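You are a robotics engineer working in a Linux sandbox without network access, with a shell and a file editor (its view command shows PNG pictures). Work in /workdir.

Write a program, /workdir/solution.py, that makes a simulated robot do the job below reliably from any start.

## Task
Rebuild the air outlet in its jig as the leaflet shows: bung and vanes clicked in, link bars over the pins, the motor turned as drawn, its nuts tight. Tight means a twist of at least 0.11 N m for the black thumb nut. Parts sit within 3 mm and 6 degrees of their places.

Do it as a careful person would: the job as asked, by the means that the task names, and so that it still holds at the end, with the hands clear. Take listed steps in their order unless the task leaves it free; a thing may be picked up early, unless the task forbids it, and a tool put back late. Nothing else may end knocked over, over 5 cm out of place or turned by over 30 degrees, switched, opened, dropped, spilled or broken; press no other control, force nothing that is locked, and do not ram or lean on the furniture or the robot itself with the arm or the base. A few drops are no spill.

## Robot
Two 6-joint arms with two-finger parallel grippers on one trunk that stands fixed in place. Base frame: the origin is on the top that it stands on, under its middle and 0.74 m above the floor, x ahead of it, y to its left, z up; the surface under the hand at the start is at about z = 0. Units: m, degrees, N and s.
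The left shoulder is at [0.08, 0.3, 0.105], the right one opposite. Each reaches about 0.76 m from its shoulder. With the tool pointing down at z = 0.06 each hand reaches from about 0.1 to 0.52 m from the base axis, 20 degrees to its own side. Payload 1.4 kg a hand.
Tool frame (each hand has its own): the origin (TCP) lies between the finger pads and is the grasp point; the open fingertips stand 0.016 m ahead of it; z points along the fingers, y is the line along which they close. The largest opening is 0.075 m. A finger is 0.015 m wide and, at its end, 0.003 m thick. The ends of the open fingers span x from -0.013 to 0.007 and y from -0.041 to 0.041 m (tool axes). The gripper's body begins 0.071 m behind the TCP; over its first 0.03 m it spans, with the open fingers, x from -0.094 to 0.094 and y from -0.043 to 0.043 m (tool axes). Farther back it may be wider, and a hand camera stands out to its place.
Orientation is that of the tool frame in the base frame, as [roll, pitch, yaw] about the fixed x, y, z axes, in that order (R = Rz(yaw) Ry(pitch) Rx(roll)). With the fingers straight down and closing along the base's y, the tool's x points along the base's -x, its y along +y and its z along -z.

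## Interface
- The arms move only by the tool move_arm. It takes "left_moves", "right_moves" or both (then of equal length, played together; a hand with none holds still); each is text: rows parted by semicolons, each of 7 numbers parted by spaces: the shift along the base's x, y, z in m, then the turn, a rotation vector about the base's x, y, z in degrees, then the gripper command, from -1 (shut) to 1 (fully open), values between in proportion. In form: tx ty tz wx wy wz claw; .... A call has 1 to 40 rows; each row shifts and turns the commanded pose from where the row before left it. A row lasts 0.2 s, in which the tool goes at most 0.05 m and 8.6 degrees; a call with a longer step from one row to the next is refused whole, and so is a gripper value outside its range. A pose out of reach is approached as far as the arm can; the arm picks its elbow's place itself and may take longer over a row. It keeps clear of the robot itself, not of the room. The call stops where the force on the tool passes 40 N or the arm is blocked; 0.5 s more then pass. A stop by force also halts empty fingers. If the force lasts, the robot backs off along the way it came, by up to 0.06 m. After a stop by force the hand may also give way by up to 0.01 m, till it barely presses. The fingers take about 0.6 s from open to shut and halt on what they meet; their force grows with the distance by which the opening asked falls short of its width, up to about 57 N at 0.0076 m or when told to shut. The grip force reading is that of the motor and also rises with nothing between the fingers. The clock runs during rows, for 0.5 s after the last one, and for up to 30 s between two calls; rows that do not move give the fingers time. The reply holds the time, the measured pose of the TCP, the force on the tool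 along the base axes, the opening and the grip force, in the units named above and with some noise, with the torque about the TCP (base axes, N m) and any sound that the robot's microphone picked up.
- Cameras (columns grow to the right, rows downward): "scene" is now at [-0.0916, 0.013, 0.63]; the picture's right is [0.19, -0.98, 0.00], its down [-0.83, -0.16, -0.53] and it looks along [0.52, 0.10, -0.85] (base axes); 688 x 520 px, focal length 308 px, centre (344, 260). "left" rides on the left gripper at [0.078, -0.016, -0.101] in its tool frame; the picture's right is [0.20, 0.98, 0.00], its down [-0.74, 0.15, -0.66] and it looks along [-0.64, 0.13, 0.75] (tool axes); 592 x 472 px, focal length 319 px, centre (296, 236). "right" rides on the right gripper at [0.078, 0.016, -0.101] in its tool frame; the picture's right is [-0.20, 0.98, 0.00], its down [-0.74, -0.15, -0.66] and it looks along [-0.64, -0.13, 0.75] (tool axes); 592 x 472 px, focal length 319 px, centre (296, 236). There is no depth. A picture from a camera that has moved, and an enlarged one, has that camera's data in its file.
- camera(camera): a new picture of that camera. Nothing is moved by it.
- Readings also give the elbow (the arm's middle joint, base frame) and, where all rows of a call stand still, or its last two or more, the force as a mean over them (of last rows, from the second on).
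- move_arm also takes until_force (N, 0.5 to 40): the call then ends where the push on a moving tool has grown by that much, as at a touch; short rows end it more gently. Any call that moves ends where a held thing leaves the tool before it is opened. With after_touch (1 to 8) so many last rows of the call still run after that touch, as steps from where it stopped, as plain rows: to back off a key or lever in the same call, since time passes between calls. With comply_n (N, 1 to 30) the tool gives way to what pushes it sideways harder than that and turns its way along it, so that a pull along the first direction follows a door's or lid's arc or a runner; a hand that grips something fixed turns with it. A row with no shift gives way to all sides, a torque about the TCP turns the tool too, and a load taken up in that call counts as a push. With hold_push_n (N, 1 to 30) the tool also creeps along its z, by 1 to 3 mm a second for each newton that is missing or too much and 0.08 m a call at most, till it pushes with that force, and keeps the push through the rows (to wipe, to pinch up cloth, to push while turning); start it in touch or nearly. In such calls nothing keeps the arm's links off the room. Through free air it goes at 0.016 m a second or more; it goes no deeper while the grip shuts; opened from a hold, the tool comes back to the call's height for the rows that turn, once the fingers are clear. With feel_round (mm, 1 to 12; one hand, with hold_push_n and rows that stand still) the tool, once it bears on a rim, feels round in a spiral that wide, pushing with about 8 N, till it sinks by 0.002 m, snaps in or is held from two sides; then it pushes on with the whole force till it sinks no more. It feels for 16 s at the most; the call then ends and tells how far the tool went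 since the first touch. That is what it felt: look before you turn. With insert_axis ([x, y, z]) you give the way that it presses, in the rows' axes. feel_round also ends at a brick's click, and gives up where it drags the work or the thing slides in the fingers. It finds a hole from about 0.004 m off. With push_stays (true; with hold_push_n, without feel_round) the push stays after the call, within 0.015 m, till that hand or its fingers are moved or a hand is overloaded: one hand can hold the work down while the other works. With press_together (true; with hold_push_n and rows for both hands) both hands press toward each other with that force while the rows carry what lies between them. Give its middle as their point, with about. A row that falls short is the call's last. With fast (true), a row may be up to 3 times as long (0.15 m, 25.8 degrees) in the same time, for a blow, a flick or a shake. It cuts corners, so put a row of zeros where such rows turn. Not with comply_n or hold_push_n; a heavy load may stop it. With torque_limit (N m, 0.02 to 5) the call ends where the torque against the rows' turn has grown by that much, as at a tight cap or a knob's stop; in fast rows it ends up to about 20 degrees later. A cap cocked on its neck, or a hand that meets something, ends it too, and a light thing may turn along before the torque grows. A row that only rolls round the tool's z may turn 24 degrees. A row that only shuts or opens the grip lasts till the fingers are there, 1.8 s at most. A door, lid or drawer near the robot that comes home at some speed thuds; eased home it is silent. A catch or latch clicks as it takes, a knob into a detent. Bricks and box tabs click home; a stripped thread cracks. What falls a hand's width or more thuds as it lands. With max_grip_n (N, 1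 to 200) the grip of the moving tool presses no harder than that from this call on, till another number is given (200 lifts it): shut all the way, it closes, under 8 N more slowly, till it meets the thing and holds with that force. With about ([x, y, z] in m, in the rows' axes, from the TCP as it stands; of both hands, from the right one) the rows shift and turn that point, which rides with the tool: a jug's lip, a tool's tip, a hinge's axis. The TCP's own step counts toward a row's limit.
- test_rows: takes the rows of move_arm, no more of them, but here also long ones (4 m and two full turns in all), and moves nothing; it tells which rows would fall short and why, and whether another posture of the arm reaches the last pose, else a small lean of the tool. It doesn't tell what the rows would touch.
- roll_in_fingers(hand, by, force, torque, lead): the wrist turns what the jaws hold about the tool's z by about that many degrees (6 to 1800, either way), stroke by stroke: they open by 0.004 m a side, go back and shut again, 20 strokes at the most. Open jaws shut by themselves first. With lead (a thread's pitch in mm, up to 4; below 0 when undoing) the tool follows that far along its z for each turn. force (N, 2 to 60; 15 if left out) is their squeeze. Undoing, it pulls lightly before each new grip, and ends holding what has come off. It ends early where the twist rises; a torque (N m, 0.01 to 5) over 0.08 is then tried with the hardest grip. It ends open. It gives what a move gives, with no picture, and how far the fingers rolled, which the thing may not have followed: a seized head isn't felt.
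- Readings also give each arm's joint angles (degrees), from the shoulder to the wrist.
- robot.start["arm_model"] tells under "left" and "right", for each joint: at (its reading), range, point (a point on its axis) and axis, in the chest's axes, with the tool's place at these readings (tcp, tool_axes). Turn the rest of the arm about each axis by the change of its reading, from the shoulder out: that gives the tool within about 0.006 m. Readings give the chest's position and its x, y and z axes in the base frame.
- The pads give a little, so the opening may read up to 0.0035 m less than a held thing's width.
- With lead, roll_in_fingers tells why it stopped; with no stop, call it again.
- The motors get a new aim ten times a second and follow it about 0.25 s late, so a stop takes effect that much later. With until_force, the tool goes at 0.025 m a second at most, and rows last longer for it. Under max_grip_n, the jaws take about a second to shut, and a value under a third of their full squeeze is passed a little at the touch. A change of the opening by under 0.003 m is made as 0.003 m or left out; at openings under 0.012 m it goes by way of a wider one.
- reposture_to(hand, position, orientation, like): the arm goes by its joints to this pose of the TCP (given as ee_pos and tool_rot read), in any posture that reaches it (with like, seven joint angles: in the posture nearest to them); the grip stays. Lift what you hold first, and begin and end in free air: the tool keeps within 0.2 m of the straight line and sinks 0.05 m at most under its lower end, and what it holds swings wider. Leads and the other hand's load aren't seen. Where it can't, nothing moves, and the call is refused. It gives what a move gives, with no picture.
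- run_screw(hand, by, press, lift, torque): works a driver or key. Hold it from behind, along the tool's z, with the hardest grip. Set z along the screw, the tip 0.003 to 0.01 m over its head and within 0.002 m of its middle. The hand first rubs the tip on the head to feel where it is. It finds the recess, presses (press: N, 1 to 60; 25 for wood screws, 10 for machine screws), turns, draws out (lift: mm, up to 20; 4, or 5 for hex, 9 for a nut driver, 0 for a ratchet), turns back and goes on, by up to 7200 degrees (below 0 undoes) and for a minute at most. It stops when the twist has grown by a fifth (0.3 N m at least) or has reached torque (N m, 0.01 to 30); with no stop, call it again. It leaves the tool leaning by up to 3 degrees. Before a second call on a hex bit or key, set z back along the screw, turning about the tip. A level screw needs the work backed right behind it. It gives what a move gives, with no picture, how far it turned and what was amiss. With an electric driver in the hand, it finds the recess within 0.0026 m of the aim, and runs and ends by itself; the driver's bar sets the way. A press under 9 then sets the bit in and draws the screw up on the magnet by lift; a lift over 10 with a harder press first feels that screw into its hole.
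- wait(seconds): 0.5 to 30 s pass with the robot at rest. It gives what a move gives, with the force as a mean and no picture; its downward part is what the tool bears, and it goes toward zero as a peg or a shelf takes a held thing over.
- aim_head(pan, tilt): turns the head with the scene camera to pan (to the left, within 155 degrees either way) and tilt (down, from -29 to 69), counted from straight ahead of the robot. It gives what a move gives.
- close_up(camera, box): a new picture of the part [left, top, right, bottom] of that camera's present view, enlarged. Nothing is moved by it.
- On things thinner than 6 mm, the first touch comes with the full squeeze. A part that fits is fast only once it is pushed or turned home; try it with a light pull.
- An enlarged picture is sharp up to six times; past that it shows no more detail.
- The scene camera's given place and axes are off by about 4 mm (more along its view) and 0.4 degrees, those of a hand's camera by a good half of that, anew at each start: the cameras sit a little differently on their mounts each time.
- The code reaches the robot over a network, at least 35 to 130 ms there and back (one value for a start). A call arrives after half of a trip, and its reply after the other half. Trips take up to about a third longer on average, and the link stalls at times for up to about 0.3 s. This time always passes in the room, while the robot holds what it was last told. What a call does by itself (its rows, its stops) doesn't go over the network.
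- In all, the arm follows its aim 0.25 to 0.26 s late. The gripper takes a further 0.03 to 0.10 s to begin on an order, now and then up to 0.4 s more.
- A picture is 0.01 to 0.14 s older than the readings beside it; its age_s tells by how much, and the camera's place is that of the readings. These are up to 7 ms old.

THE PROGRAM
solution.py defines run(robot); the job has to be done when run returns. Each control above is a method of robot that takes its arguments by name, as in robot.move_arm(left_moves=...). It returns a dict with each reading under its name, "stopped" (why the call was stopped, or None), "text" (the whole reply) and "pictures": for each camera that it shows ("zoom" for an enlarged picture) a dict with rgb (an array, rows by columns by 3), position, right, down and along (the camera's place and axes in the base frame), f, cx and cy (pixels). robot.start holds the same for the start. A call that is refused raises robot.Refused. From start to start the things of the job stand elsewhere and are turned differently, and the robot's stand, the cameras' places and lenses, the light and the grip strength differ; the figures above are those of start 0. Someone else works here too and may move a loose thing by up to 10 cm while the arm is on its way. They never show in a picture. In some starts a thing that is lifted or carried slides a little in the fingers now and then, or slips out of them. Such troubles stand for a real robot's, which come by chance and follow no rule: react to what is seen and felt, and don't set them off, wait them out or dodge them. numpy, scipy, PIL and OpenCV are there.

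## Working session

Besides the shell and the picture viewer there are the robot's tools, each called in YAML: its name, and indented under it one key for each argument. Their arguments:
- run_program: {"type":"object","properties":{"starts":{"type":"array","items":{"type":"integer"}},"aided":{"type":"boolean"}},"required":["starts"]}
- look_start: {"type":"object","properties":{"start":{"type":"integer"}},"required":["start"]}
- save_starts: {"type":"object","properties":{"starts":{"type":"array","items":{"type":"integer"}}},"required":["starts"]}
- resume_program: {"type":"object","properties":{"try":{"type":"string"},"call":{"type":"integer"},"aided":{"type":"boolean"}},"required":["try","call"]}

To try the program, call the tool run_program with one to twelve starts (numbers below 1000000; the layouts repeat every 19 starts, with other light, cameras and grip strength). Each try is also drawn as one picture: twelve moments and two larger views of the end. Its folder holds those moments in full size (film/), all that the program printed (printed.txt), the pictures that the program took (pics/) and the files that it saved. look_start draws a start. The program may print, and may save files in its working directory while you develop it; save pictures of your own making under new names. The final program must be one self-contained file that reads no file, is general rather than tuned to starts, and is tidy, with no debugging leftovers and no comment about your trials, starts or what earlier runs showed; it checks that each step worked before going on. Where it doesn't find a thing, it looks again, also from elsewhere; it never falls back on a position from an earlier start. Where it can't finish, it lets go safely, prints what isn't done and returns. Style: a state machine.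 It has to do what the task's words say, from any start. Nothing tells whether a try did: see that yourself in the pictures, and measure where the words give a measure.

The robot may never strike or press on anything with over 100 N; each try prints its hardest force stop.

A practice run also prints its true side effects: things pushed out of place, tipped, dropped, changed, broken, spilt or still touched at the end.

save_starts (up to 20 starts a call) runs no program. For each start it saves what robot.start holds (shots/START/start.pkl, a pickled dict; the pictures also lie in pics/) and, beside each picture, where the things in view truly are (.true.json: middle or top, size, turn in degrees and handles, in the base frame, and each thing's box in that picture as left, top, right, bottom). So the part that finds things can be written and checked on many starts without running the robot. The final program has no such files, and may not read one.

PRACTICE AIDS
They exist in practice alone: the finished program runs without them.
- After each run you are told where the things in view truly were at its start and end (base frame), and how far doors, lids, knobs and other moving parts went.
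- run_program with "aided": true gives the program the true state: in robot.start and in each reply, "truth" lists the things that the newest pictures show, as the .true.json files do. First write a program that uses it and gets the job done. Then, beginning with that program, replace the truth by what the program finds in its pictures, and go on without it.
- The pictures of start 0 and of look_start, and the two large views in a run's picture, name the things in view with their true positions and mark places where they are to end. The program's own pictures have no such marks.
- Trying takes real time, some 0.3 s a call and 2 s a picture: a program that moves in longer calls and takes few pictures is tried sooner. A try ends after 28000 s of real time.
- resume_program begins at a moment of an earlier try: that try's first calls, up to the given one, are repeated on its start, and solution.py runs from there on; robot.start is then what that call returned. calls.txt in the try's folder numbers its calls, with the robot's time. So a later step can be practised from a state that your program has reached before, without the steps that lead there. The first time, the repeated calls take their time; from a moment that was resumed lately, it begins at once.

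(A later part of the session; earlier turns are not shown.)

```bash
cd /workdir && cat src/d_fit.py
```

```text
# ------------------------------------------------------------------ pictures, fitting

# The ranges of lightness, blueness and greenness (logarithms) that make up each colour.
TABLE_TINT = (0.0, 0.42, 0.03)
COLOURS = {
    "table": ((-1.2, 0.25, -0.1), (0.7, 0.75, 0.15)),
    "white": ((0.1, -0.3, -0.1), (3.0, 0.22, 0.12)),
    "metal": ((-1.3, -0.35, -0.1), (3.0, 0.3, 0.12)),
    "hollow": ((-5.0, -0.4, -0.2), (0.05, 0.6, 0.2)),
    "black": ((-5.0, -0.45, -0.2), (-0.7, 0.6, 0.2)),
    "wood": ((-2.2, -1.2, -0.07), (0.9, -0.35, 0.25)),
    "brass": ((-2.0, -3.0, 0.22), (1.2, -0.6, 1.5)),
    "red": ((-2.5, -3.0, -2.0), (1.0, -0.5, -0.22)),
    "teal": ((-1.6, 0.45, 0.25), (1.0, 2.0, 1.0)),
    "blue": ((-1.6, 0.75, -0.15), (0.8, 2.0, 0.2))}
UNSEEN = 0.35


class Picture:
    """A camera's picture.  Points are given in the camera's axes: right, down, along."""

    def __init__(self, data):
        self.rgb = np.asarray(data["rgb"])
        self.f = float(data["f"])
        self.centre = np.array([data["cx"], data["cy"]], float) - 0.5
        self.size = np.array(self.rgb.shape[1::-1])
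        self.pose = pose(data["position"], square(np.transpose([data[k] for k in ("right", "down", "along")])))
        self.smooth = cv2.GaussianBlur(self.rgb.astype(np.float32), (0, 0), 0.7)
        r, g, b = np.log(self.smooth + 4).transpose(2, 0, 1)
        self.tints = np.stack([(r + g + b) / 3, b - r, g - (r + b) / 2], 2)
        self.cover = Shape()
        self.covered, self.blind = np.zeros((2,) + self.rgb.shape[:2], np.uint8)
        self.maps = {}

    def cast(self):
        """How the table's tint in this picture differs from its usual one."""
        light, blue, green = tints = self.tints[::3, ::3].reshape(-1, 3).T
        table = (blue > 0.25) & (blue < 0.8) & (abs(green) < 0.15) & (light > 3.7)
        return np.median(tints[:, table], 1) - TABLE_TINT if table.sum() > 200 else np.array([4.4, 0, 0])

    def mask(self, shape, grow=0):
        """Leaves the colours of a known shape out of account."""
        for triangle in shape.triangles[(shape.triangles[..., 2] > 0.01).all(1)]:
            corners = np.clip(self.project(triangle), -9e3, 9e3).astype(np.int32)
            cv2.fillConvexPoly(self.covered, corners, 1)
            if grow:
                cv2.polylines(self.covered, [corners], True, 1, 1 + int(2 * grow * self.f / triangle[:, 2].max()))
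        self.maps = {key: image for key, image in self.maps.items() if key == "edges"}

    def hide(self, shape):
        """Notes something that stands in the view."""
        self.cover += shape.mute()
        self.mask(shape)

    def hide_balls(self, middles, radii):
        """Notes balls (base axes) that stand in front of all else."""
        for middle, r in zip(apply(inv(self.pose), middles), radii):
            if middle[2] > 1.3 * r:
                way = unit(middle)
                across = unit(np.cross(way, EY + 0.01))
                ring = middle + circle(r, n=12) @ np.array([across, np.cross(way, across)])
                cv2.fillConvexPoly(self.blind, np.clip(self.project(ring), -9e3, 9e3).astype(np.int32), 1)
        self.covered |= self.blind

    def colour(self, name, blur=0):
        """How well each pixel has a colour, from 0 to 1."""
        if (name, blur) not in self.maps:
            if blur:
                image = cv2.GaussianBlur(self.colour(name), (0, 0), blur)
            elif "|" in name:
                image = np.max([self.colour(part) for part in name.split("|")], 0)
            else:
                low, high = np.array(COLOURS[name], np.float32)
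                inside = np.minimum(self.tints - low, high - self.tints) / np.float32((0.25, 0.12, 0.08))
                image = np.where(self.covered, np.float32(UNSEEN), np.clip(inside + 0.5, 0, 1).prod(2))
            self.maps[name, blur] = image
        return self.maps[name, blur]

    def edges(self):
        """For eight directions across an edge, each pixel's distance from the nearest such edge."""
        if "edges" not in self.maps:
            light = self.smooth.mean(2, keepdims=True)
            image = cv2.GaussianBlur(light + 1.7 * (self.smooth - light), (0, 0), 0.8)
            gx, gy = (cv2.Sobel(image, -1, *way) / (6.4 + 0.16 * light) for way in ((1, 0), (0, 1)))
            xx, xy, yy = ((a * b).mean(2) for a, b in ((gx, gx), (gx, gy), (gy, gy)))
            angle = np.arctan2(2 * xy, xx - yy) / 2
            size = np.sqrt(np.hypot(2 * xy, xx - yy))
            size = 100 * np.minimum(size / max(0.35, 2.2 * np.median(size[::4, ::4])), 300)
            found = cv2.Canny((size * np.cos(angle)).astype(np.int16), (size * np.sin(angle)).astype(np.int16),
                              100, 200, L2gradient=True) > 0
            apart = [np.abs((angle * 8 / np.pi - k + 4) % 8 - 4) for k in range(8)]
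            self.maps["edges"] = np.array([cv2.distanceTransform(np.uint8(~found | (a > 1.1)), cv2.DIST_L2, 3)
                                           for a in apart])
        return self.maps["edges"]

    def project(self, points):
        return self.centre + self.f * points[..., :2] / np.maximum(points[..., 2:], 1e-3)

    def ray(self, pixels):
        xy = (np.asarray(pixels, float) - self.centre) / self.f
        return np.concatenate([xy, np.ones_like(xy[..., :1])], -1)

    def shows(self, pixels, margin=0):
        return np.all((pixels >= margin) & (pixels <= self.size - 1 - margin), -1)

    def sample(self, pixels, image=None):
        grid = np.ascontiguousarray(pixels, np.float32).reshape(len(pixels), -1, 2)
        out = cv2.remap(self.smooth if image is None else image, grid, None, cv2.INTER_LINEAR,
                        borderMode=cv2.BORDER_REPLICATE)
        return out.reshape(pixels.shape[:-1] + (-1,))


def hidden(points, triangles, slack=0.35 * MM):
    """Which points lie behind one of the triangles, all in camera axes."""
    a, b, c = triangles.transpose(1, 0, 2)
    normal = np.cross(b - a, c - a)
    depth = np.sum(normal * a, 1)
    front = depth < 0
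    a, b, c, normal, depth = a[front], b[front], c[front], normal[front], depth[front]
    inside = points @ normal.T - depth < -slack * np.linalg.norm(normal, axis=1)
    for p, q in ((a, b), (b, c), (c, a)):
        inside &= points @ np.cross(p, q).T <= 0
    return inside.any(1)


class Outline:
    """Points along those edges of a shape that a picture should show."""

    def __init__(self, shape, placed, picture, obstacles=None, step=6.0, most=450):
        seen = shape.at(placed)
        facing = np.einsum("nkj,nj->nk", seen.normals, -unit(seen.ends.mean(1))) > 0
        sharp = np.sum(seen.normals[:, 0] * seen.normals[:, 1], 1) < 0.8
        rim = np.abs(shape.shade) == 2
        use = (facing[:, 0] != facing[:, 1]) | (facing.all(1) & sharp)
        edge = np.flatnonzero(np.where(rim, facing[:, 0], use))
        fine = 1.5 * np.median(np.abs(seen.ends[..., 2])) / picture.f
        length = np.linalg.norm(np.diff(seen.ends[edge], axis=1)[:, 0], axis=1)
        count = np.clip(length / fine, 1, 400).astype(int)
        share = np.concatenate([(np.arange(n) + 0.5) / n for n in count] + [[]])
        piece = np.repeat(1.0 / count, count)
        edge = np.repeat(edge, count)
        along = seen.ends[edge, 1] - seen.ends[edge, 0]
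        points = seen.ends[edge, 0] + share[:, None] * along
        pixels = picture.project(points)
        run = picture.project(points + along * piece[:, None]) - pixels
        length = np.linalg.norm(run, axis=1) * (picture.shows(pixels, 4) & (points[:, 2] > 0.02))
        step = max(step, length.sum() / (1.6 * most))
        keep = np.flatnonzero(np.diff(np.floor(np.cumsum(length) / step), prepend=0))
        triangles = np.concatenate([s.triangles for s in (seen, picture.cover, obstacles or Shape())])
        u, v = pixels[keep].astype(int).T
        keep = keep[~hidden(points[keep], triangles) & (picture.blind[v, u] == 0)]
        self.edge, self.share, self.step = edge[keep], share[keep], step
        self.pixels = pixels[keep]
        self.points = apply(inv(placed), points[keep])
        self.across = unit(run[keep])[:, ::-1] * (1, -1)
        outward = seen.normals[self.edge].sum(1)
        outward = picture.project(points[keep] + 1e-4 * outward) - self.pixels
        is_rim = rim[self.edge]
        side = np.where(is_rim, 1.0, np.sign(np.sum(outward * self.across, 1)) + 1e-9)
        self.across *= np.sign(side)[:, None]
        border = is_rim | (facing[self.edge, 0] != facing[self.edge, 1])
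        self.shade = np.sign(shape.shade[self.edge]) * border
        self.border = border

    def search(self, picture, reach, choices=4):
        """Finds the steps in colour across the outline: their offsets and strengths."""
        s = np.arange(-reach - 2, reach + 3.0)
        along = self.across[:, ::-1] * (1, -1)
        line = self.pixels[:, None] + s[:, None] * self.across[:, None]
        colour = np.mean([picture.sample(line + k * along[:, None]) for k in (-2, -1, 0, 1, 2)], 0)
        slope = (colour[:, 2:] - colour[:, :-2]) / 2
        brighter = slope.mean(2)
        size = np.sqrt(brighter ** 2 + 3 * slope.var(2))
        a, b, c = size[:, :-2], size[:, 1:-1], size[:, 2:]
        peak = (b >= a) & (b > c)
        where = s[2:-2] + 0.5 * (a - c) / np.where(peak, a - 2 * b + c, -1)
        contrast = b / (0.8 + 0.02 * colour[:, 2:-2].mean(2))
        strength = peak * contrast ** 2 / (contrast ** 2 + 4) * (contrast > 0.7)
        wrong = self.shade[:, None] * brighter[:, 1:-1] > 0.5 * b
        strength = strength * np.where(wrong, 0.1, 1.0) * (1 + 0.1 * np.log1p(contrast))
        best = np.argsort(-strength, 1)[:, :choices]
        return np.take_along_axis(where, best, 1), np.take_along_axis(strength, best, 1)


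class Fit:
    """Where a shape is in camera axes, how sure that is, and how much of it was seen."""

    def __init__(self, placed, covariance, support, count):
        self.pose, self.covariance, self.support, self.count = placed, covariance, support, count


def fit_shape(shape, pictures, guess, doubt, obstacles=None, reach=(8, 4, 3), prior=None):
    """Moves a shape from a guessed pose till its edges lie on those of the pictures.

    The pictures share one camera position.  doubt is the covariance, along and about the
    shape's own axes, of its distance from the prior pose (the guess, if none is given).
    """
    prior = guess if prior is None else prior
    stiff = np.linalg.inv(doubt)
    placed, info, support, count = guess, stiff, 0.0, 0
    for span in reach:
        rows, offsets, strengths, borders = [], [], [], []
        for picture in pictures:
            o = Outline(shape, placed, picture, obstacles)
            if len(o.edge) < 6:
                continue
            p = apply(placed, o.points)
            pull = np.c_[o.across, -np.sum(o.across * p[:, :2], 1) / p[:, 2]] * picture.f / p[:, 2:]
            pull = pull @ placed[:3, :3]
            rows.append(np.c_[pull, np.cross(o.points, pull)])
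            where, strength = o.search(picture, span)
            offsets.append(where)
            strengths.append(strength)
            borders.append(o.border)
        if not rows:
            return Fit(placed, np.linalg.inv(stiff), 0.0, 0)
        rows, offsets, strengths, borders = map(np.concatenate, (rows, offsets, strengths, borders))
        away, move = as_six(inv(prior) @ placed), np.zeros(6)
        for width in np.geomspace(0.6 * span, max(0.7, 0.15 * span), 10):
            miss = offsets - (rows @ move)[:, None]
            weight = strengths * np.exp(-0.5 * (miss / width) ** 2)
            weight /= weight.sum(1, keepdims=True) + 0.25
            total = weight.sum(1) / (2 + width ** 2)
            info = rows.T @ (rows * total[:, None]) + stiff
            aim = (weight * offsets).sum(1) / (2 + width ** 2)
            move = np.linalg.solve(info, rows.T @ aim - stiff @ away)
        placed = placed @ offset(move)
        met = ((np.abs(offsets - (rows @ move)[:, None]) < 1.3) & (strengths > 0.25)).any(1)
        support, count = met[borders].sum() / max(borders.sum(), 1), int(met.sum())
    return Fit(placed, np.linalg.inv(info), support, count)


def colour_scores(model, picture, poses, blur=0):
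    """How well a model's colours match the picture at each of many poses."""
    total = 0
    for name, weight, (points, normals) in model.patches:
        seen = points @ poses[:, :3, :3].swapaxes(1, 2) + poses[:, None, :3, 3]
        facing = np.clip(-3 * np.sum(normals @ poses[:, :3, :3].swapaxes(1, 2) * unit(seen), 2), 0, 1)
        pixels = picture.project(seen)
        match = np.where(picture.shows(pixels), picture.sample(pixels, picture.colour(name, blur))[..., 0], UNSEEN)
        total = total + weight * (np.sum(match * facing, 1) + UNSEEN / 4) / (facing.sum(1) + 1 / 4)
    return total / sum(patch[1] for patch in model.patches)


def edge_scores(outline, picture, poses, blur):
    """How near an outline lies to the picture's edges at each of many poses."""
    pixels = picture.project(outline.points @ poses[:, :3, :3].swapaxes(1, 2) + poses[:, None, :3, 3])
    u, v = np.clip(pixels + 0.5, 0, picture.size - 1).astype(int).transpose(2, 0, 1)
    way = np.round(np.arctan2(*outline.across.T[::-1]) * 8 / np.pi).astype(int) % 8
    near = 1 / (1 + np.square(picture.edges()[way, v, u] / blur))
    return np.where(picture.shows(pixels), near, UNSEEN).sum(1) / (len(way) + 1)


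def search(model, picture, guess, doubt, obstacles=None, tries=1000, wanted=4):
    """Random search round a guess for a few different poses whose edges and colours match."""
    random = np.random.default_rng(0)
    root = np.linalg.cholesky(doubt)
    outline = Outline(model.shape, guess, picture, obstacles, 3, 110)
    if len(outline.points) < 6:
        return guess[None]

    def moved(draws):
        moves = draws @ root.T
        poses = np.tile(np.eye(4), (len(draws), 1, 1))
        poses[:, :3, 3], poses[:, :3, :3] = moves[:, :3], Rotation.from_rotvec(moves[:, 3:]).as_matrix()
        return guess @ poses

    slides = np.array([picture.project(apply(t, outline.points)) - outline.pixels for t in moved(0.01 * np.eye(6))])
    slides = 100 * slides.reshape(6, -1) / np.sqrt(len(outline.points))
    strengths, ways = np.linalg.eigh(slides @ slides.T)
    strengths = np.sqrt(np.abs(strengths)) + 1e-6
    parents, width = np.zeros((1, 6)), 1.3 * strengths.max()
    while True:
        draws = random.standard_normal((tries, 6)) * np.minimum(width / strengths, 1.3 if len(parents) == 1 else 0.5)
        draws = parents[np.arange(tries) % len(parents)] + draws @ ways.T
        draws[:len(parents)] = parents
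        poses = moved(draws)
        scores = (edge_scores(outline, picture, poses, 1 + 0.2 * width) - 0.004 * np.sum(draws ** 2, 1)
                  + 0.5 * colour_scores(model, picture, poses, 2 ** round(np.log2(0.5 + 0.2 * width)) // 1))
        order, best = np.argsort(-scores), []
        while len(order) and len(best) < (wanted if width < 1.5 else 14):
            best.append(order[0])
            order = order[np.linalg.norm((draws[order] - draws[order[0]]) @ slides, axis=1) > 2 + 0.5 * width]
        if width < 1.5:
            return poses[best][scores[best] > scores.max() - 0.15]
        parents, width = draws[best], 0.45 * width


def locate(model, picture, guess, doubt, obstacles=None, tries=1000):
    """The best fit of a model near a guess."""
    fits = [fit_shape(model.shape, [picture], start, doubt, obstacles, (5, 3), guess)
            for start in search(model, picture, guess, doubt, obstacles, tries)]
    for fit in fits:
        fit.colour = colour_scores(model, picture, fit.pose[None])[0]
        away = as_six(inv(guess) @ fit.pose)
        fit.merit = fit.support + 0.5 * fit.colour - 0.003 * away @ np.linalg.solve(doubt, away)
    return max(fits, key=lambda fit: fit.merit)


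def scan(model, picture, rest, allowed, tries=3000, wanted=4):
    """Poses (base axes) at which a model's colours match, anywhere in a picture.

    rest is the model's pose but for its place on the table and its turn about the vertical.
    """
    random = np.random.default_rng(0)
    name, _, (anchors, _) = model.patches[0]
    anchors = apply(rest, anchors)
    size = np.ptp(apply(rest, model.shape.ends.reshape(-1, 3))[:, :2], axis=0).max()
    origin, to_camera = picture.pose[:3, 3], inv(picture.pose)

    def hits(pixels, z):
        rays = picture.ray(pixels) @ picture.pose[:3, :3].T
        return origin + rays * ((z - origin[2]) / np.minimum(rays[:, 2], -1e-3))[:, None]

    key = picture.colour(name)[::2, ::2] * (picture.covered[::2, ::2] == 0)
    v, u = np.nonzero(key > 0.4)
    points = hits(2 * np.c_[u, v], anchors[:, 2].mean())
    keep = allowed(points)
    if keep.sum() < 4:
        return []
    u, v, depth = u[keep], v[keep], apply(to_camera, points[keep])[:, 2]
    scale = picture.f / np.median(depth)
    crowd = cv2.blur(key, (int(size * scale * 1.2) + 1,) * 2)
    weight = (1.001 - crowd[v, u]) ** 4 * cv2.blur(key, (3, 3))[v, u] ** 2 * depth ** 2
    k = random.choice(len(u), tries, p=weight / weight.sum())
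    yaw, anchor = random.uniform(-np.pi, np.pi, tries), random.choice(anchors, tries)
    place = (hits(2 * np.c_[u[k], v[k]], anchor[:, 2]) @ (1, 1j, 0)) - anchor @ (1, 1j, 0) * np.exp(1j * yaw)
    for width in size * np.array([0.12, 0.05, 0.02, 0.01]):
        poses = flat_pose(place.real, place.imag, 0, yaw) @ rest
        scores = colour_scores(model, picture, to_camera @ poses, 2 ** round(np.log2(0.5 + 0.15 * width * scale)) // 1)
        order, best = np.argsort(-scores * allowed(poses[:, :3, 3])), []
        while len(order) and len(best) < 6 * wanted:
            best.append(order[0])
            order = order[(abs(place[order] - place[order[0]]) > 0.35 * size)
                          | (abs(wrap(yaw[order] - yaw[order[0]])) > 50 * DEG)]
        noise = random.standard_normal((3, tries // 3)) * width * (np.arange(tries // 3) >= len(best))
        place, yaw = (np.resize(x[best], tries // 3) for x in (place, yaw))
        place, yaw = place + noise[0] + 1j * noise[1], yaw + 3 * noise[2] / size
    return [(scores[k], poses[k]) for k in best]
```

```bash
cd /workdir && cat src/e_arm.py src/f_kinds.py
```

```text
# ----------------------------------------------------------------------------- arms

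class Chain:
    """Kinematics of one arm.  The methods take any number of postures at once."""

    USED = [0, 1, 3, 4, 5, 6]
    JOINTS = np.array([(0, 0, 0), (20, 0, 105), (20, 0, 369), (-40, 0, 614), (-40, 0, 688), (-40, 0, 688)]) * MM
    WRIST = np.array([-44, 0, -166.3]) * MM

    def __init__(self, start, side, foot=np.eye(4), tip=np.eye(4)):
        model = start["arm_model"][side]
        self.sign = 1 if side == "left" else -1
        self.range = np.radians(model["range"])[self.USED]
        self.foot = shift(*np.round(model["point"][0][:2], 3)) @ foot
        self.points = apply(self.foot, self.JOINTS)
        self.axes = np.array([-self.sign * EZ, EY, EY, EY, -self.sign * EX, EY]) @ self.foot[:3, :3].T
        self.upright = self.foot @ pose(self.JOINTS[5], rot(self.sign * EX * 90 * DEG)) @ pose(-self.WRIST) @ tip
        self.twists = np.zeros((6, 4, 4))
        self.twists[:, :3, :3] = np.cross(np.eye(3), self.axes[:, None])
        self.twists[:, :3, 3] = np.cross(self.points, self.axes)

    def links(self, q):
        """How each link has moved from the upright posture."""
        angle = np.asarray(q)[..., None, None]
        t = np.eye(4) + np.sin(angle) * self.twists + (1 - np.cos(angle)) * (self.twists @ self.twists)
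        for k in range(1, 6):
            t[..., k, :, :] = t[..., k - 1, :, :] @ t[..., k, :, :]
        return t

    def tool(self, q):
        return self.links(q)[..., 5, :, :] @ self.upright

    def joints(self, links):
        return np.einsum("...kij,kj->...ki", links[..., :3, :3], self.points) + links[..., :3, 3]

    def jacobian(self, q):
        links = self.links(q)
        tool = links[..., 5, :, :] @ self.upright
        axes = np.einsum("...kij,kj->...ki", links[..., :3, :3], self.axes)
        swing = np.cross(axes, tool[..., None, :3, 3] - self.joints(links))
        return tool, np.concatenate([swing, axes], -1).swapaxes(-1, -2)

    def balls(self, q, gap, load=np.zeros((0, 4))):
        """Middles and radii of the balls that cover the arm, its gripper and a load (balls in tool axes)."""
        links = self.links(q)
        frames = [links[..., k, :, :] @ self.foot for k in range(5)] + [links[..., 5, :, :] @ self.upright]
        groups = [np.multiply(g, (MM, MM * self.sign, MM, MM)) for g in LINK_BALLS + [GRIPPER_BALLS]]
        groups += [FINGER_BALLS, load]
        middles = [g[:, :3] @ t[..., :3, :3].swapaxes(-1, -2) + t[..., None, :3, 3]
                   for g, t in zip(groups, frames + frames[-1:] * 2)]
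        middles[6] += np.multiply.outer(gap, np.sign(FINGER_BALLS[:, 1:2]) / 2) * frames[5][..., None, :3, 1]
        return np.concatenate(middles, -2), np.concatenate(groups)[:, 3]

    def solve(self, goals):
        """Joint angles for tool poses, elbow up, and how far they keep from their limits."""
        moved = inv(self.foot) @ goals @ inv(self.upright) @ self.foot
        x, y, z = np.moveaxis(moved[..., :3, :3] @ self.JOINTS[5] + moved[..., :3, 3], -1, 0)
        bearing = np.arctan2(y, x)
        c, s = np.cos(bearing)[..., None], np.sin(bearing)[..., None]
        first, second, third = np.moveaxis(moved[..., :3, :3], -2, 0) * -self.sign
        first, second = c * first + s * second, c * second - s * first
        pitch = np.arctan2(first[..., 1], third[..., 1])
        sway = np.arccos(np.clip(-self.sign * second[..., 1], -1, 1))
        roll = np.arctan2(second[..., 0], -second[..., 2])
        shoulder, elbow, knuckle, wrist = self.JOINTS[1:5] @ (1, 0, 1j)
        upper, fore = elbow - shoulder, knuckle - elbow
        reach = np.hypot(x, y) + 1j * z - (wrist - knuckle) * np.exp(-1j * pitch) - shoulder
        cosine = (abs(reach) ** 2 - abs(upper) ** 2 - abs(fore) ** 2) / abs(2 * upper * fore)
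        bend = np.angle(fore / upper) + np.arccos(np.clip(cosine, -1, 1))
        lean = np.angle((upper + fore * np.exp(-1j * bend)) / reach)
        q = np.stack([-self.sign * bearing, lean, bend, wrap(pitch - lean - bend), sway, roll], -1)
        room = np.minimum(q - self.range[:, 0], self.range[:, 1] - q).min(-1)
        return q, np.minimum(room, 2 * (0.96 - cosine))


class Calibration:
    """How an arm differs from its readings, learnt from its camera's views of the frame.

    The unknowns, six each: the place of its foot, that of its tip, the joints' offsets,
    their sag, which grows with the tool's lever, and a rest that fades as the arm moves on.
    """

    PLAY = np.array([0.19, 0.07, 0.07, 0.07, 0.16, 0.08]) * DEG
    REST = 0.12 * DEG

    def __init__(self, start, side):
        self.start, self.side = start, side
        self.chain = Chain(start, side)
        self.foot = self.chain.foot
        self.x = np.zeros(30)
        self.doubt = block_diag(spread(8, 8, 6, 0.7, 0.7, 0.7), spread(0.5, 0.5, 0.5, 0.2, 0.2, 0.2),
                                *(np.eye(6) * v ** 2 for v in (2 * DEG, 1.5 * DEG, self.REST)))
        self.slack = np.zeros(6)

    def error(self, q, slack):
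        offsets, sag, rest = self.x[12:].reshape(3, 6)
        return offsets + sag * self.chain.jacobian(q)[1][..., 2, :] + rest - self.PLAY * slack

    def moved(self, by):
        self.slack = np.clip(self.slack + by / self.PLAY, -1, 1)
        kept = np.exp(-np.abs(by).max() / (30 * DEG))
        self.x[24:] *= kept
        self.doubt[24:] *= kept
        self.doubt[:, 24:] *= kept
        self.doubt[24:, 24:] += np.eye(6) * (1 - kept ** 2) * self.REST ** 2

    def expect(self, q, mount, thing):
        """A thing's pose in the camera's axes, and how it changes with the unknowns."""
        def motion(origin):
            return adjoint(inv(thing) @ origin)

        tool, jacobian = self.chain.jacobian(q + self.error(q, self.slack))
        joints = motion(pose(tool[:3, 3])) @ jacobian
        return inv(tool @ mount) @ thing, -np.hstack([motion(self.foot), motion(tool), joints,
                                                      joints * jacobian[2], joints])

    def observe(self, q, mount, frame, fit):
        noise = fit.covariance + spread(0.05, 0.05, 0.05, 0.02, 0.02, 0.02)
        before = self.x
        for _ in range(3):
            seen, slope = self.expect(q, mount, frame)
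            gain = self.doubt @ slope.T @ np.linalg.inv(slope @ self.doubt @ slope.T + noise)
            self.x = before + gain @ (as_six(inv(seen) @ fit.pose) + slope @ (self.x - before))
            self.chain = Chain(self.start, self.side, offset(self.x[:6]), offset(self.x[6:12]))
        self.doubt = self.doubt - gain @ slope @ self.doubt
        self.doubt = (self.doubt + self.doubt.T) / 2


class Arm:
    """One arm: what it reads, what it was last told, and how its joints trail that.

    A joint comes to rest a dead band short of its aim, so each aim is set that much
    ahead of the angle wanted.  The band and a bias are learnt from every free move.
    Tool poses given to or by an arm are true ones, as far as the calibration knows.
    """

    BAND = np.array([0.5, 1.1, 1.0, 1.5, 1.15, 0.95]) * DEG
    STIFFNESS = np.array([80, 80, 80, 10, 10, 10])

    def __init__(self, robot, side):
        self.robot, self.side = robot, side
        self.motors, self.calibration = Chain(robot.start, side), Calibration(robot.start, side)
        self.q, self.claw = np.radians(robot.start[side + "_joint angles"])[Chain.USED], 1.0
        self.lag = np.c_[np.zeros(6), self.BAND]
        self.lag_doubt = np.eye(2) * (self.BAND[:, None, None] * 0.4) ** 2
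        self.take(robot.start)
        self.aim = self.motors.tool(self.q)

    def take(self, reply):
        """Takes the readings; the finer ones of the tool's place sharpen the angles."""
        q = np.radians(reply[self.side + "_joint angles"])[Chain.USED]
        tool, jacobian = self.motors.jacobian(q)
        swing, miss = jacobian[:3], reply[self.side + "_ee_pos"] - tool[:3, 3]
        self.set_angles(q + swing.T @ np.linalg.solve(swing @ swing.T + 0.02 * np.eye(3), miss))
        self.gap = reply[self.side + "_finger_gap"]
        self.force = np.array(reply.get(self.side + "_mean force", reply[self.side + "_ft_force"]))
        self.reply = reply

    def set_angles(self, q):
        self.calibration.moved(q - self.q)
        self.q = q

    @property
    def chain(self):
        return self.calibration.chain

    def true_angles(self):
        return self.q + self.calibration.error(self.q, self.calibration.slack)

    def tool(self):
        return self.chain.tool(self.true_angles())

    def line(self, goal, start=None, step=0.02):
        """True postures along a straight line, or None where one is out of reach."""
        start = self.true_angles() if start is None else start
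        first = self.chain.tool(start)
        move, twist = goal[:3, 3] - first[:3, 3], rotvec(goal @ inv(first))
        n = int(max(np.linalg.norm(move) / step, np.linalg.norm(twist) * 0.2 / step)) + 1
        poses = [pose(first[:3, 3] + s * move, rot(s * twist) @ first[:3, :3]) for s in np.arange(1, n + 1) / n]
        path, room = self.chain.solve(np.array(poses))
        return path if room.min() > 0 else None

    def send(self, aims, **options):
        """Moves the aim through some poses.  Returns why the arm stopped early, if it did."""
        rows = []
        for aim in aims:
            move, twist = aim[:3, 3] - self.aim[:3, 3], rotvec(aim @ inv(self.aim)) / DEG
            n = int(max(np.linalg.norm(move) / 0.048, np.linalg.norm(twist) / 8.3)) + 1
            row = np.r_[move / n, twist / n, self.claw].round(5)
            rows += [" ".join("%.5f" % v for v in row)] * n
            self.aim = pose(self.aim[:3, 3] + n * row[:3], rot(n * row[3:6] * DEG) @ self.aim[:3, :3])
        for k in range(0, len(rows), 40):
            self.take(self.robot.move_arm(**{self.side + "_moves": ";".join(rows[k:k + 40])}, **options))
            if self.reply["stopped"]:
                self.lose_aim()
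                break
        return self.reply["stopped"]

    def lose_aim(self):
        """The robot has set the aim by itself: it is now somewhere near the tool."""
        self.aim = self.motors.tool(self.q)
        self.lag[:, 0] = 0
        self.lag_doubt[:, 0, 0] += (1.5 * self.BAND) ** 2

    def follow(self, path, rest=2, free=True, **options):
        """Goes through true postures, with all joints starting and arriving together."""
        begin = self.true_angles()
        steps = np.diff(np.vstack([begin, path]), axis=0)
        ways = np.clip(steps * min(len(steps), 4) / (0.12 * DEG), -1, 1) ** 3
        slack = self.calibration.slack + (ways - self.calibration.slack) * np.abs(ways)
        angles = path - self.calibration.error(self.q + path - begin, slack)
        leads = self.lag[:, 0] + self.lag[:, 1] * ways
        aims = np.vstack([self.q + leads[0], angles + leads] + [angles[-1] + leads[-1]] * rest)
        aims = np.clip(aims, *(self.chain.range + (0.01, -0.01)).T)
        before = self.q
        stopped = self.send(self.motors.tool(aims), **options)
        if free and not stopped:
            last_leg = np.abs(np.sum(steps * (np.cumprod((steps * steps[-1] > 0)[::-1], 0)[::-1]), 0))
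            self.learn(aims[-1], ways[-1], np.minimum(last_leg, np.abs(self.q - before) + last_leg / 2),
                       np.abs(steps).sum(0))
        return stopped

    def press(self, goal, force, point=None):
        """Leans on something: aims as far past a tool pose as gives a force (N) at a point."""
        wanted = self.chain.solve(goal)[0]
        tool, jacobian = self.chain.jacobian(wanted)
        lever = np.zeros(3) if point is None else point - tool[:3, 3]
        give = jacobian.T @ np.r_[force, np.cross(lever, force)] / self.STIFFNESS
        ways = np.linalg.lstsq(jacobian, np.r_[unit(force), 0, 0, 0], rcond=0.01)[0] * 2 * MM
        lead = self.lag[:, 0] + self.lag[:, 1] * np.clip(ways / (0.12 * DEG), -1, 1) ** 3
        aim = self.motors.tool(self.q + wanted - self.true_angles() + give + lead)
        return self.send([self.aim @ offset(as_six(inv(self.aim) @ aim) * s) for s in (1 / 3, 2 / 3, 1, 1)])

    def learn(self, aim, ways, last_leg, travel):
        for j in range(6):
            doubt, h = self.lag_doubt[j], np.array([1.0, ways[j]])
            doubt += np.diag([0.02, 0.015]) * self.BAND[j] ** 2 * min(travel[j] / (5 * DEG) + 0.15, 1.5)
            if abs(ways[j]) == 1 and last_leg[j] > 0.15 * DEG:
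                noise = (0.1 * self.BAND[j]) ** 2 * (1 + (0.5 * DEG / last_leg[j]) ** 2)
                gain = doubt @ h / (h @ doubt @ h + noise)
                self.lag[j] += gain * (aim[j] - self.q[j] - h @ self.lag[j])
                doubt -= np.outer(gain, h @ doubt)
        self.lag[:, 1] = np.clip(self.lag[:, 1], 0.3 * self.BAND, 2.2 * self.BAND)

    def grip(self, gap, **options):
        self.claw = float(np.clip(2 * gap / OPEN - 1, -1, 1))
        return self.send([self.aim] * 2, **options)


class Eye:
    """A camera.  On a hand, its true place follows from the calibration and from its fingers."""

    def __init__(self, robot, name, arm=None):
        self.robot, self.name, self.arm = robot, name, arm
        self.whole = Picture(robot.start["pictures"][name])
        self.cast = self.whole.cast()
        if arm:
            self.mount = self.told_mount = inv(arm.motors.tool(arm.q)) @ self.whole.pose

    def pose(self):
        return self.arm.tool() @ self.mount if self.arm else self.whole.pose

    def look(self, points=None, most=4.0):
        """A new picture, enlarged so far that it just holds the points (base axes)."""
        size = self.whole.size
        if points is not None:
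            pixels = np.clip(self.whole.project(apply(inv(self.pose()), points)), 0, size)
            low, high = pixels.min(0), pixels.max(0)
            half = size / 2 * max(np.max((high - low) / size), 1 / most)
            middle = np.clip((low + high) / 2, half, size - half)
        if points is None or half[0] > 0.45 * size[0]:
            picture = Picture(self.robot.camera(camera=self.name)["pictures"][self.name])
        else:
            frame = [int(v) for v in np.r_[middle - half, middle + half]]
            picture = Picture(self.robot.close_up(camera=self.name, box=frame)["pictures"]["zoom"])
        picture.tints -= np.float32(self.cast)
        if self.arm:
            self.arm.set_angles(self.arm.motors.solve(picture.pose @ inv(self.told_mount))[0])
            picture.pose = self.pose()
            picture.hide(fingers(self.arm.gap).at(inv(self.mount)))
        return picture

    def find_mount(self):
        """Finds where the camera sits from its view of the open fingers."""
        shape, told = fingers(self.arm.gap), inv(self.told_mount)
        picture = self.look(apply(self.arm.tool(), np.array([(0, -52, 22), (0, 52, 22), (0, 0, -20)]) * MM))
        picture.cover = Shape()
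        doubt = spread(2.5, 2.5, 2.5, 0.25, 0.25, 0.25)
        fits = [fit_shape(shape, [picture], told @ shift(*start), doubt, reach=(20, 12, 8, 4, 3), prior=told)
                for start in 3 * MM * np.vstack([(0, 0, 0), np.eye(3), -np.eye(3)])]
        fit = max(fits, key=lambda f: f.support)
        if fit.support > 0.6:
            self.mount = inv(fit.pose)
        return fit.support > 0.6

    def find_frame(self, picture, frame, obstacles=None):
        """Fits the frame in a picture just taken and, if it fits, learns from that."""
        calibration = self.arm.calibration
        guess, slope = calibration.expect(self.arm.q, self.mount, frame)
        doubt = slope @ calibration.doubt @ slope.T
        wide = 4 * doubt + spread(2, 2, 2, 1, 1, 1)
        fit = fit_shape(FRAME.shape, [picture], guess, wide, obstacles, (10, 6, 4, 3))
        if fit.support < 0.8 or np.trace(doubt[:3, :3]) > (5 * MM) ** 2:
            other = locate(FRAME, picture, guess, doubt + spread(2, 2, 2, 0.7, 0.7, 0.7), obstacles, 2500)
            other = fit_shape(FRAME.shape, [picture], other.pose, wide, obstacles, (4, 3))
            fit = max(fit, other, key=lambda f: f.support)
        self.last = fit
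        if fit.support < 0.65 or fit.count < 40:
            return False
        calibration.observe(self.arm.q, self.mount, frame, fit)
        picture.pose = self.pose()
        return True


# ----------------------------------------------------- kinds of things, ways to hold them

def hand(point, yaw=0.0, tilt=0.0):
    """A tool pose that points down, but for a tilt ahead about the line along which it closes."""
    return pose(point, rot(EZ * yaw) @ rot(-EY * tilt) @ np.diag([-1.0, 1.0, -1.0]))


class Grasp:
    """The pads meet at a point of the part, some depth ahead of the TCP (mm, degrees)."""

    def __init__(self, point, depth, yaw, tilt, width, cost, roll=0, flat=True):
        self.point, self.depth, self.width, self.cost = np.multiply(point, MM), depth * MM, width * MM, cost
        self.pose = pose(self.point) @ turn(EX, roll * DEG) @ hand((0, 0, 0), yaw * DEG, tilt * DEG) @ shift(z=-self.depth)
        self.opening = np.clip(self.width + 18 * MM, 34 * MM, OPEN)
        self.flat = flat

    def spares(self, shape):
        """Whether the shut fingers keep off a shape of the part."""
        balls = finger_balls(self.width)
        return shape.distance(apply(self.pose, balls[:, :3]), balls[:, 3]).min() > 1 * MM


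class Kind:
    """What is known beforehand of a kind of thing.

    downs: the ways in which it can lie, the usual one first.  turns: how many turns about
    its z look alike.  entry: how far over its seat it first meets the work.
    """

    def __init__(self, name, model, count, downs=(-EZ,), turns=1, grasps=(), entry=0.0, clicks=False):
        self.name, self.model, self.count, self.clicks = name, model, count, clicks
        self.grasps, self.entry = list(grasps), entry * MM
        self.symmetries = flat_pose(0, 0, 0, np.arange(turns) * 2 * np.pi / turns)
        corners = model.shape.triangles.reshape(-1, 3)
        self.corners = corners[ConvexHull(corners).vertices]
        self.dots = np.r_[dots(model.shape, 50)[0], self.corners[::len(self.corners) // 16 + 1]]
        self.middle = (corners.min(0) + corners.max(0)) / 2
        self.rests = []
        for down in unit(downs):
            axis = EY if abs(down[2]) > 0.99 else unit(np.cross(down, -EZ))
            rest = turn(axis, np.arccos(-down[2]))
            self.rests.append(shift(*-apply(rest, self.middle)[:2], -apply(rest, self.corners)[:, 2].min()) @ rest)


TILTS = np.arange(-135, 136, 7.5)
FRAMES = Kind("frame", FRAME, 1)
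LEAFLETS = Kind("leaflet", LEAFLET, 1)
RACKS = Kind("vane board", Model(RACK.shape + join(VANE_BODY.at(t) for t in HOLDERS), *RACK.patches,
                                 ("black", 2, dots(join(BLADE.at(t) for t in HOLDERS), 60))), 2)
RAIL_BOARDS = Kind("link board", RAILS, 1)
TRAYS = Kind("motor board", TRAY, 1)
BUNGS = Kind("bung", BUNG, 1, (-EZ, (-4, 0, 1), (-2, 0, -1), EZ), 24,
             [Grasp((0, 0, 21), 11, 0, t, 16, abs(t - 7.5) / 30, flat=False) for t in TILTS[::2]], 10.6, True)
VANES = Kind("vane", VANE, 8, ((0, 14, 1), (0, -14, 1)), 1,
             [Grasp((-4, 0, 39), 7, yaw, t, 3.2, abs(t - 12) / 25 + yaw / 180)
              for yaw in (0, 180) for t in range(-20, 51, 5)], 10.4, True)
BARS = Kind("link bar", BAR, 2, (-EZ,), 2,
            [Grasp((0, y, 5.5 + abs(t) / 25), 12, -90, t, 12, abs(t - 5) / 30 + abs(y - 3) / 25)
             for y in (3, -35, 41) for t in range(-25, 46, 10)], 14)
MOTORS = Kind("motor", MOTOR, 1, (-EZ, EZ), 1,
              filter(lambda grasp: grasp.spares(PLUG),
                     [Grasp((0, 0, 19.5), 11, yaw + k, t, 35, abs(t) / 30, flat=False)
                      for yaw in (45, 135, 225, 315) for k in (-7, 0, 7) for t in range(-30, 46, 7)]), 14.2)
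NUTS = Kind("nut", NUT, 2, (-EX, EZ, -EZ), 24,
            [Grasp((0, 0, 18.5), 11, 0, t, 18, abs(t + 45) / 90, flat=False) for t in TILTS]
            + [Grasp((0, 0, 11.5), 11, 0, 0, 23, 2, roll) for roll in (90, -90)], 12.8)
BOARD_KINDS = (RACKS, RAIL_BOARDS, TRAYS)
PART_KINDS = (BUNGS, VANES, BARS, MOTORS, NUTS)

# The leaflet's steps, in their order: what goes where in the frame's axes.
LEAFLET_STEPS = (
    [("drain bung", BUNGS, shift(*np.r_[DRAIN, DECK - 10.6] * MM))]
    + [("vane %d" % (k + 1), VANES, shift(0, y * MM, DECK * MM)) for k, y in enumerate(SLOTS)]
    + [("link bar %d" % (k + 1), BARS, shift(PIN * MM, np.mean(SLOTS[4 * k:4 * k + 4]) * MM, (DECK + 40) * MM))
       for k in (0, 1)]
    + [("motor", MOTORS, shift(*np.r_[WELL, DECK - 11] * MM))]
    + [("nut %d" % (k + 1), NUTS, shift(x * MM, WELL[1] * MM, (DECK + EAR - 11) * MM)) for k, x in enumerate(STUDS)])
```

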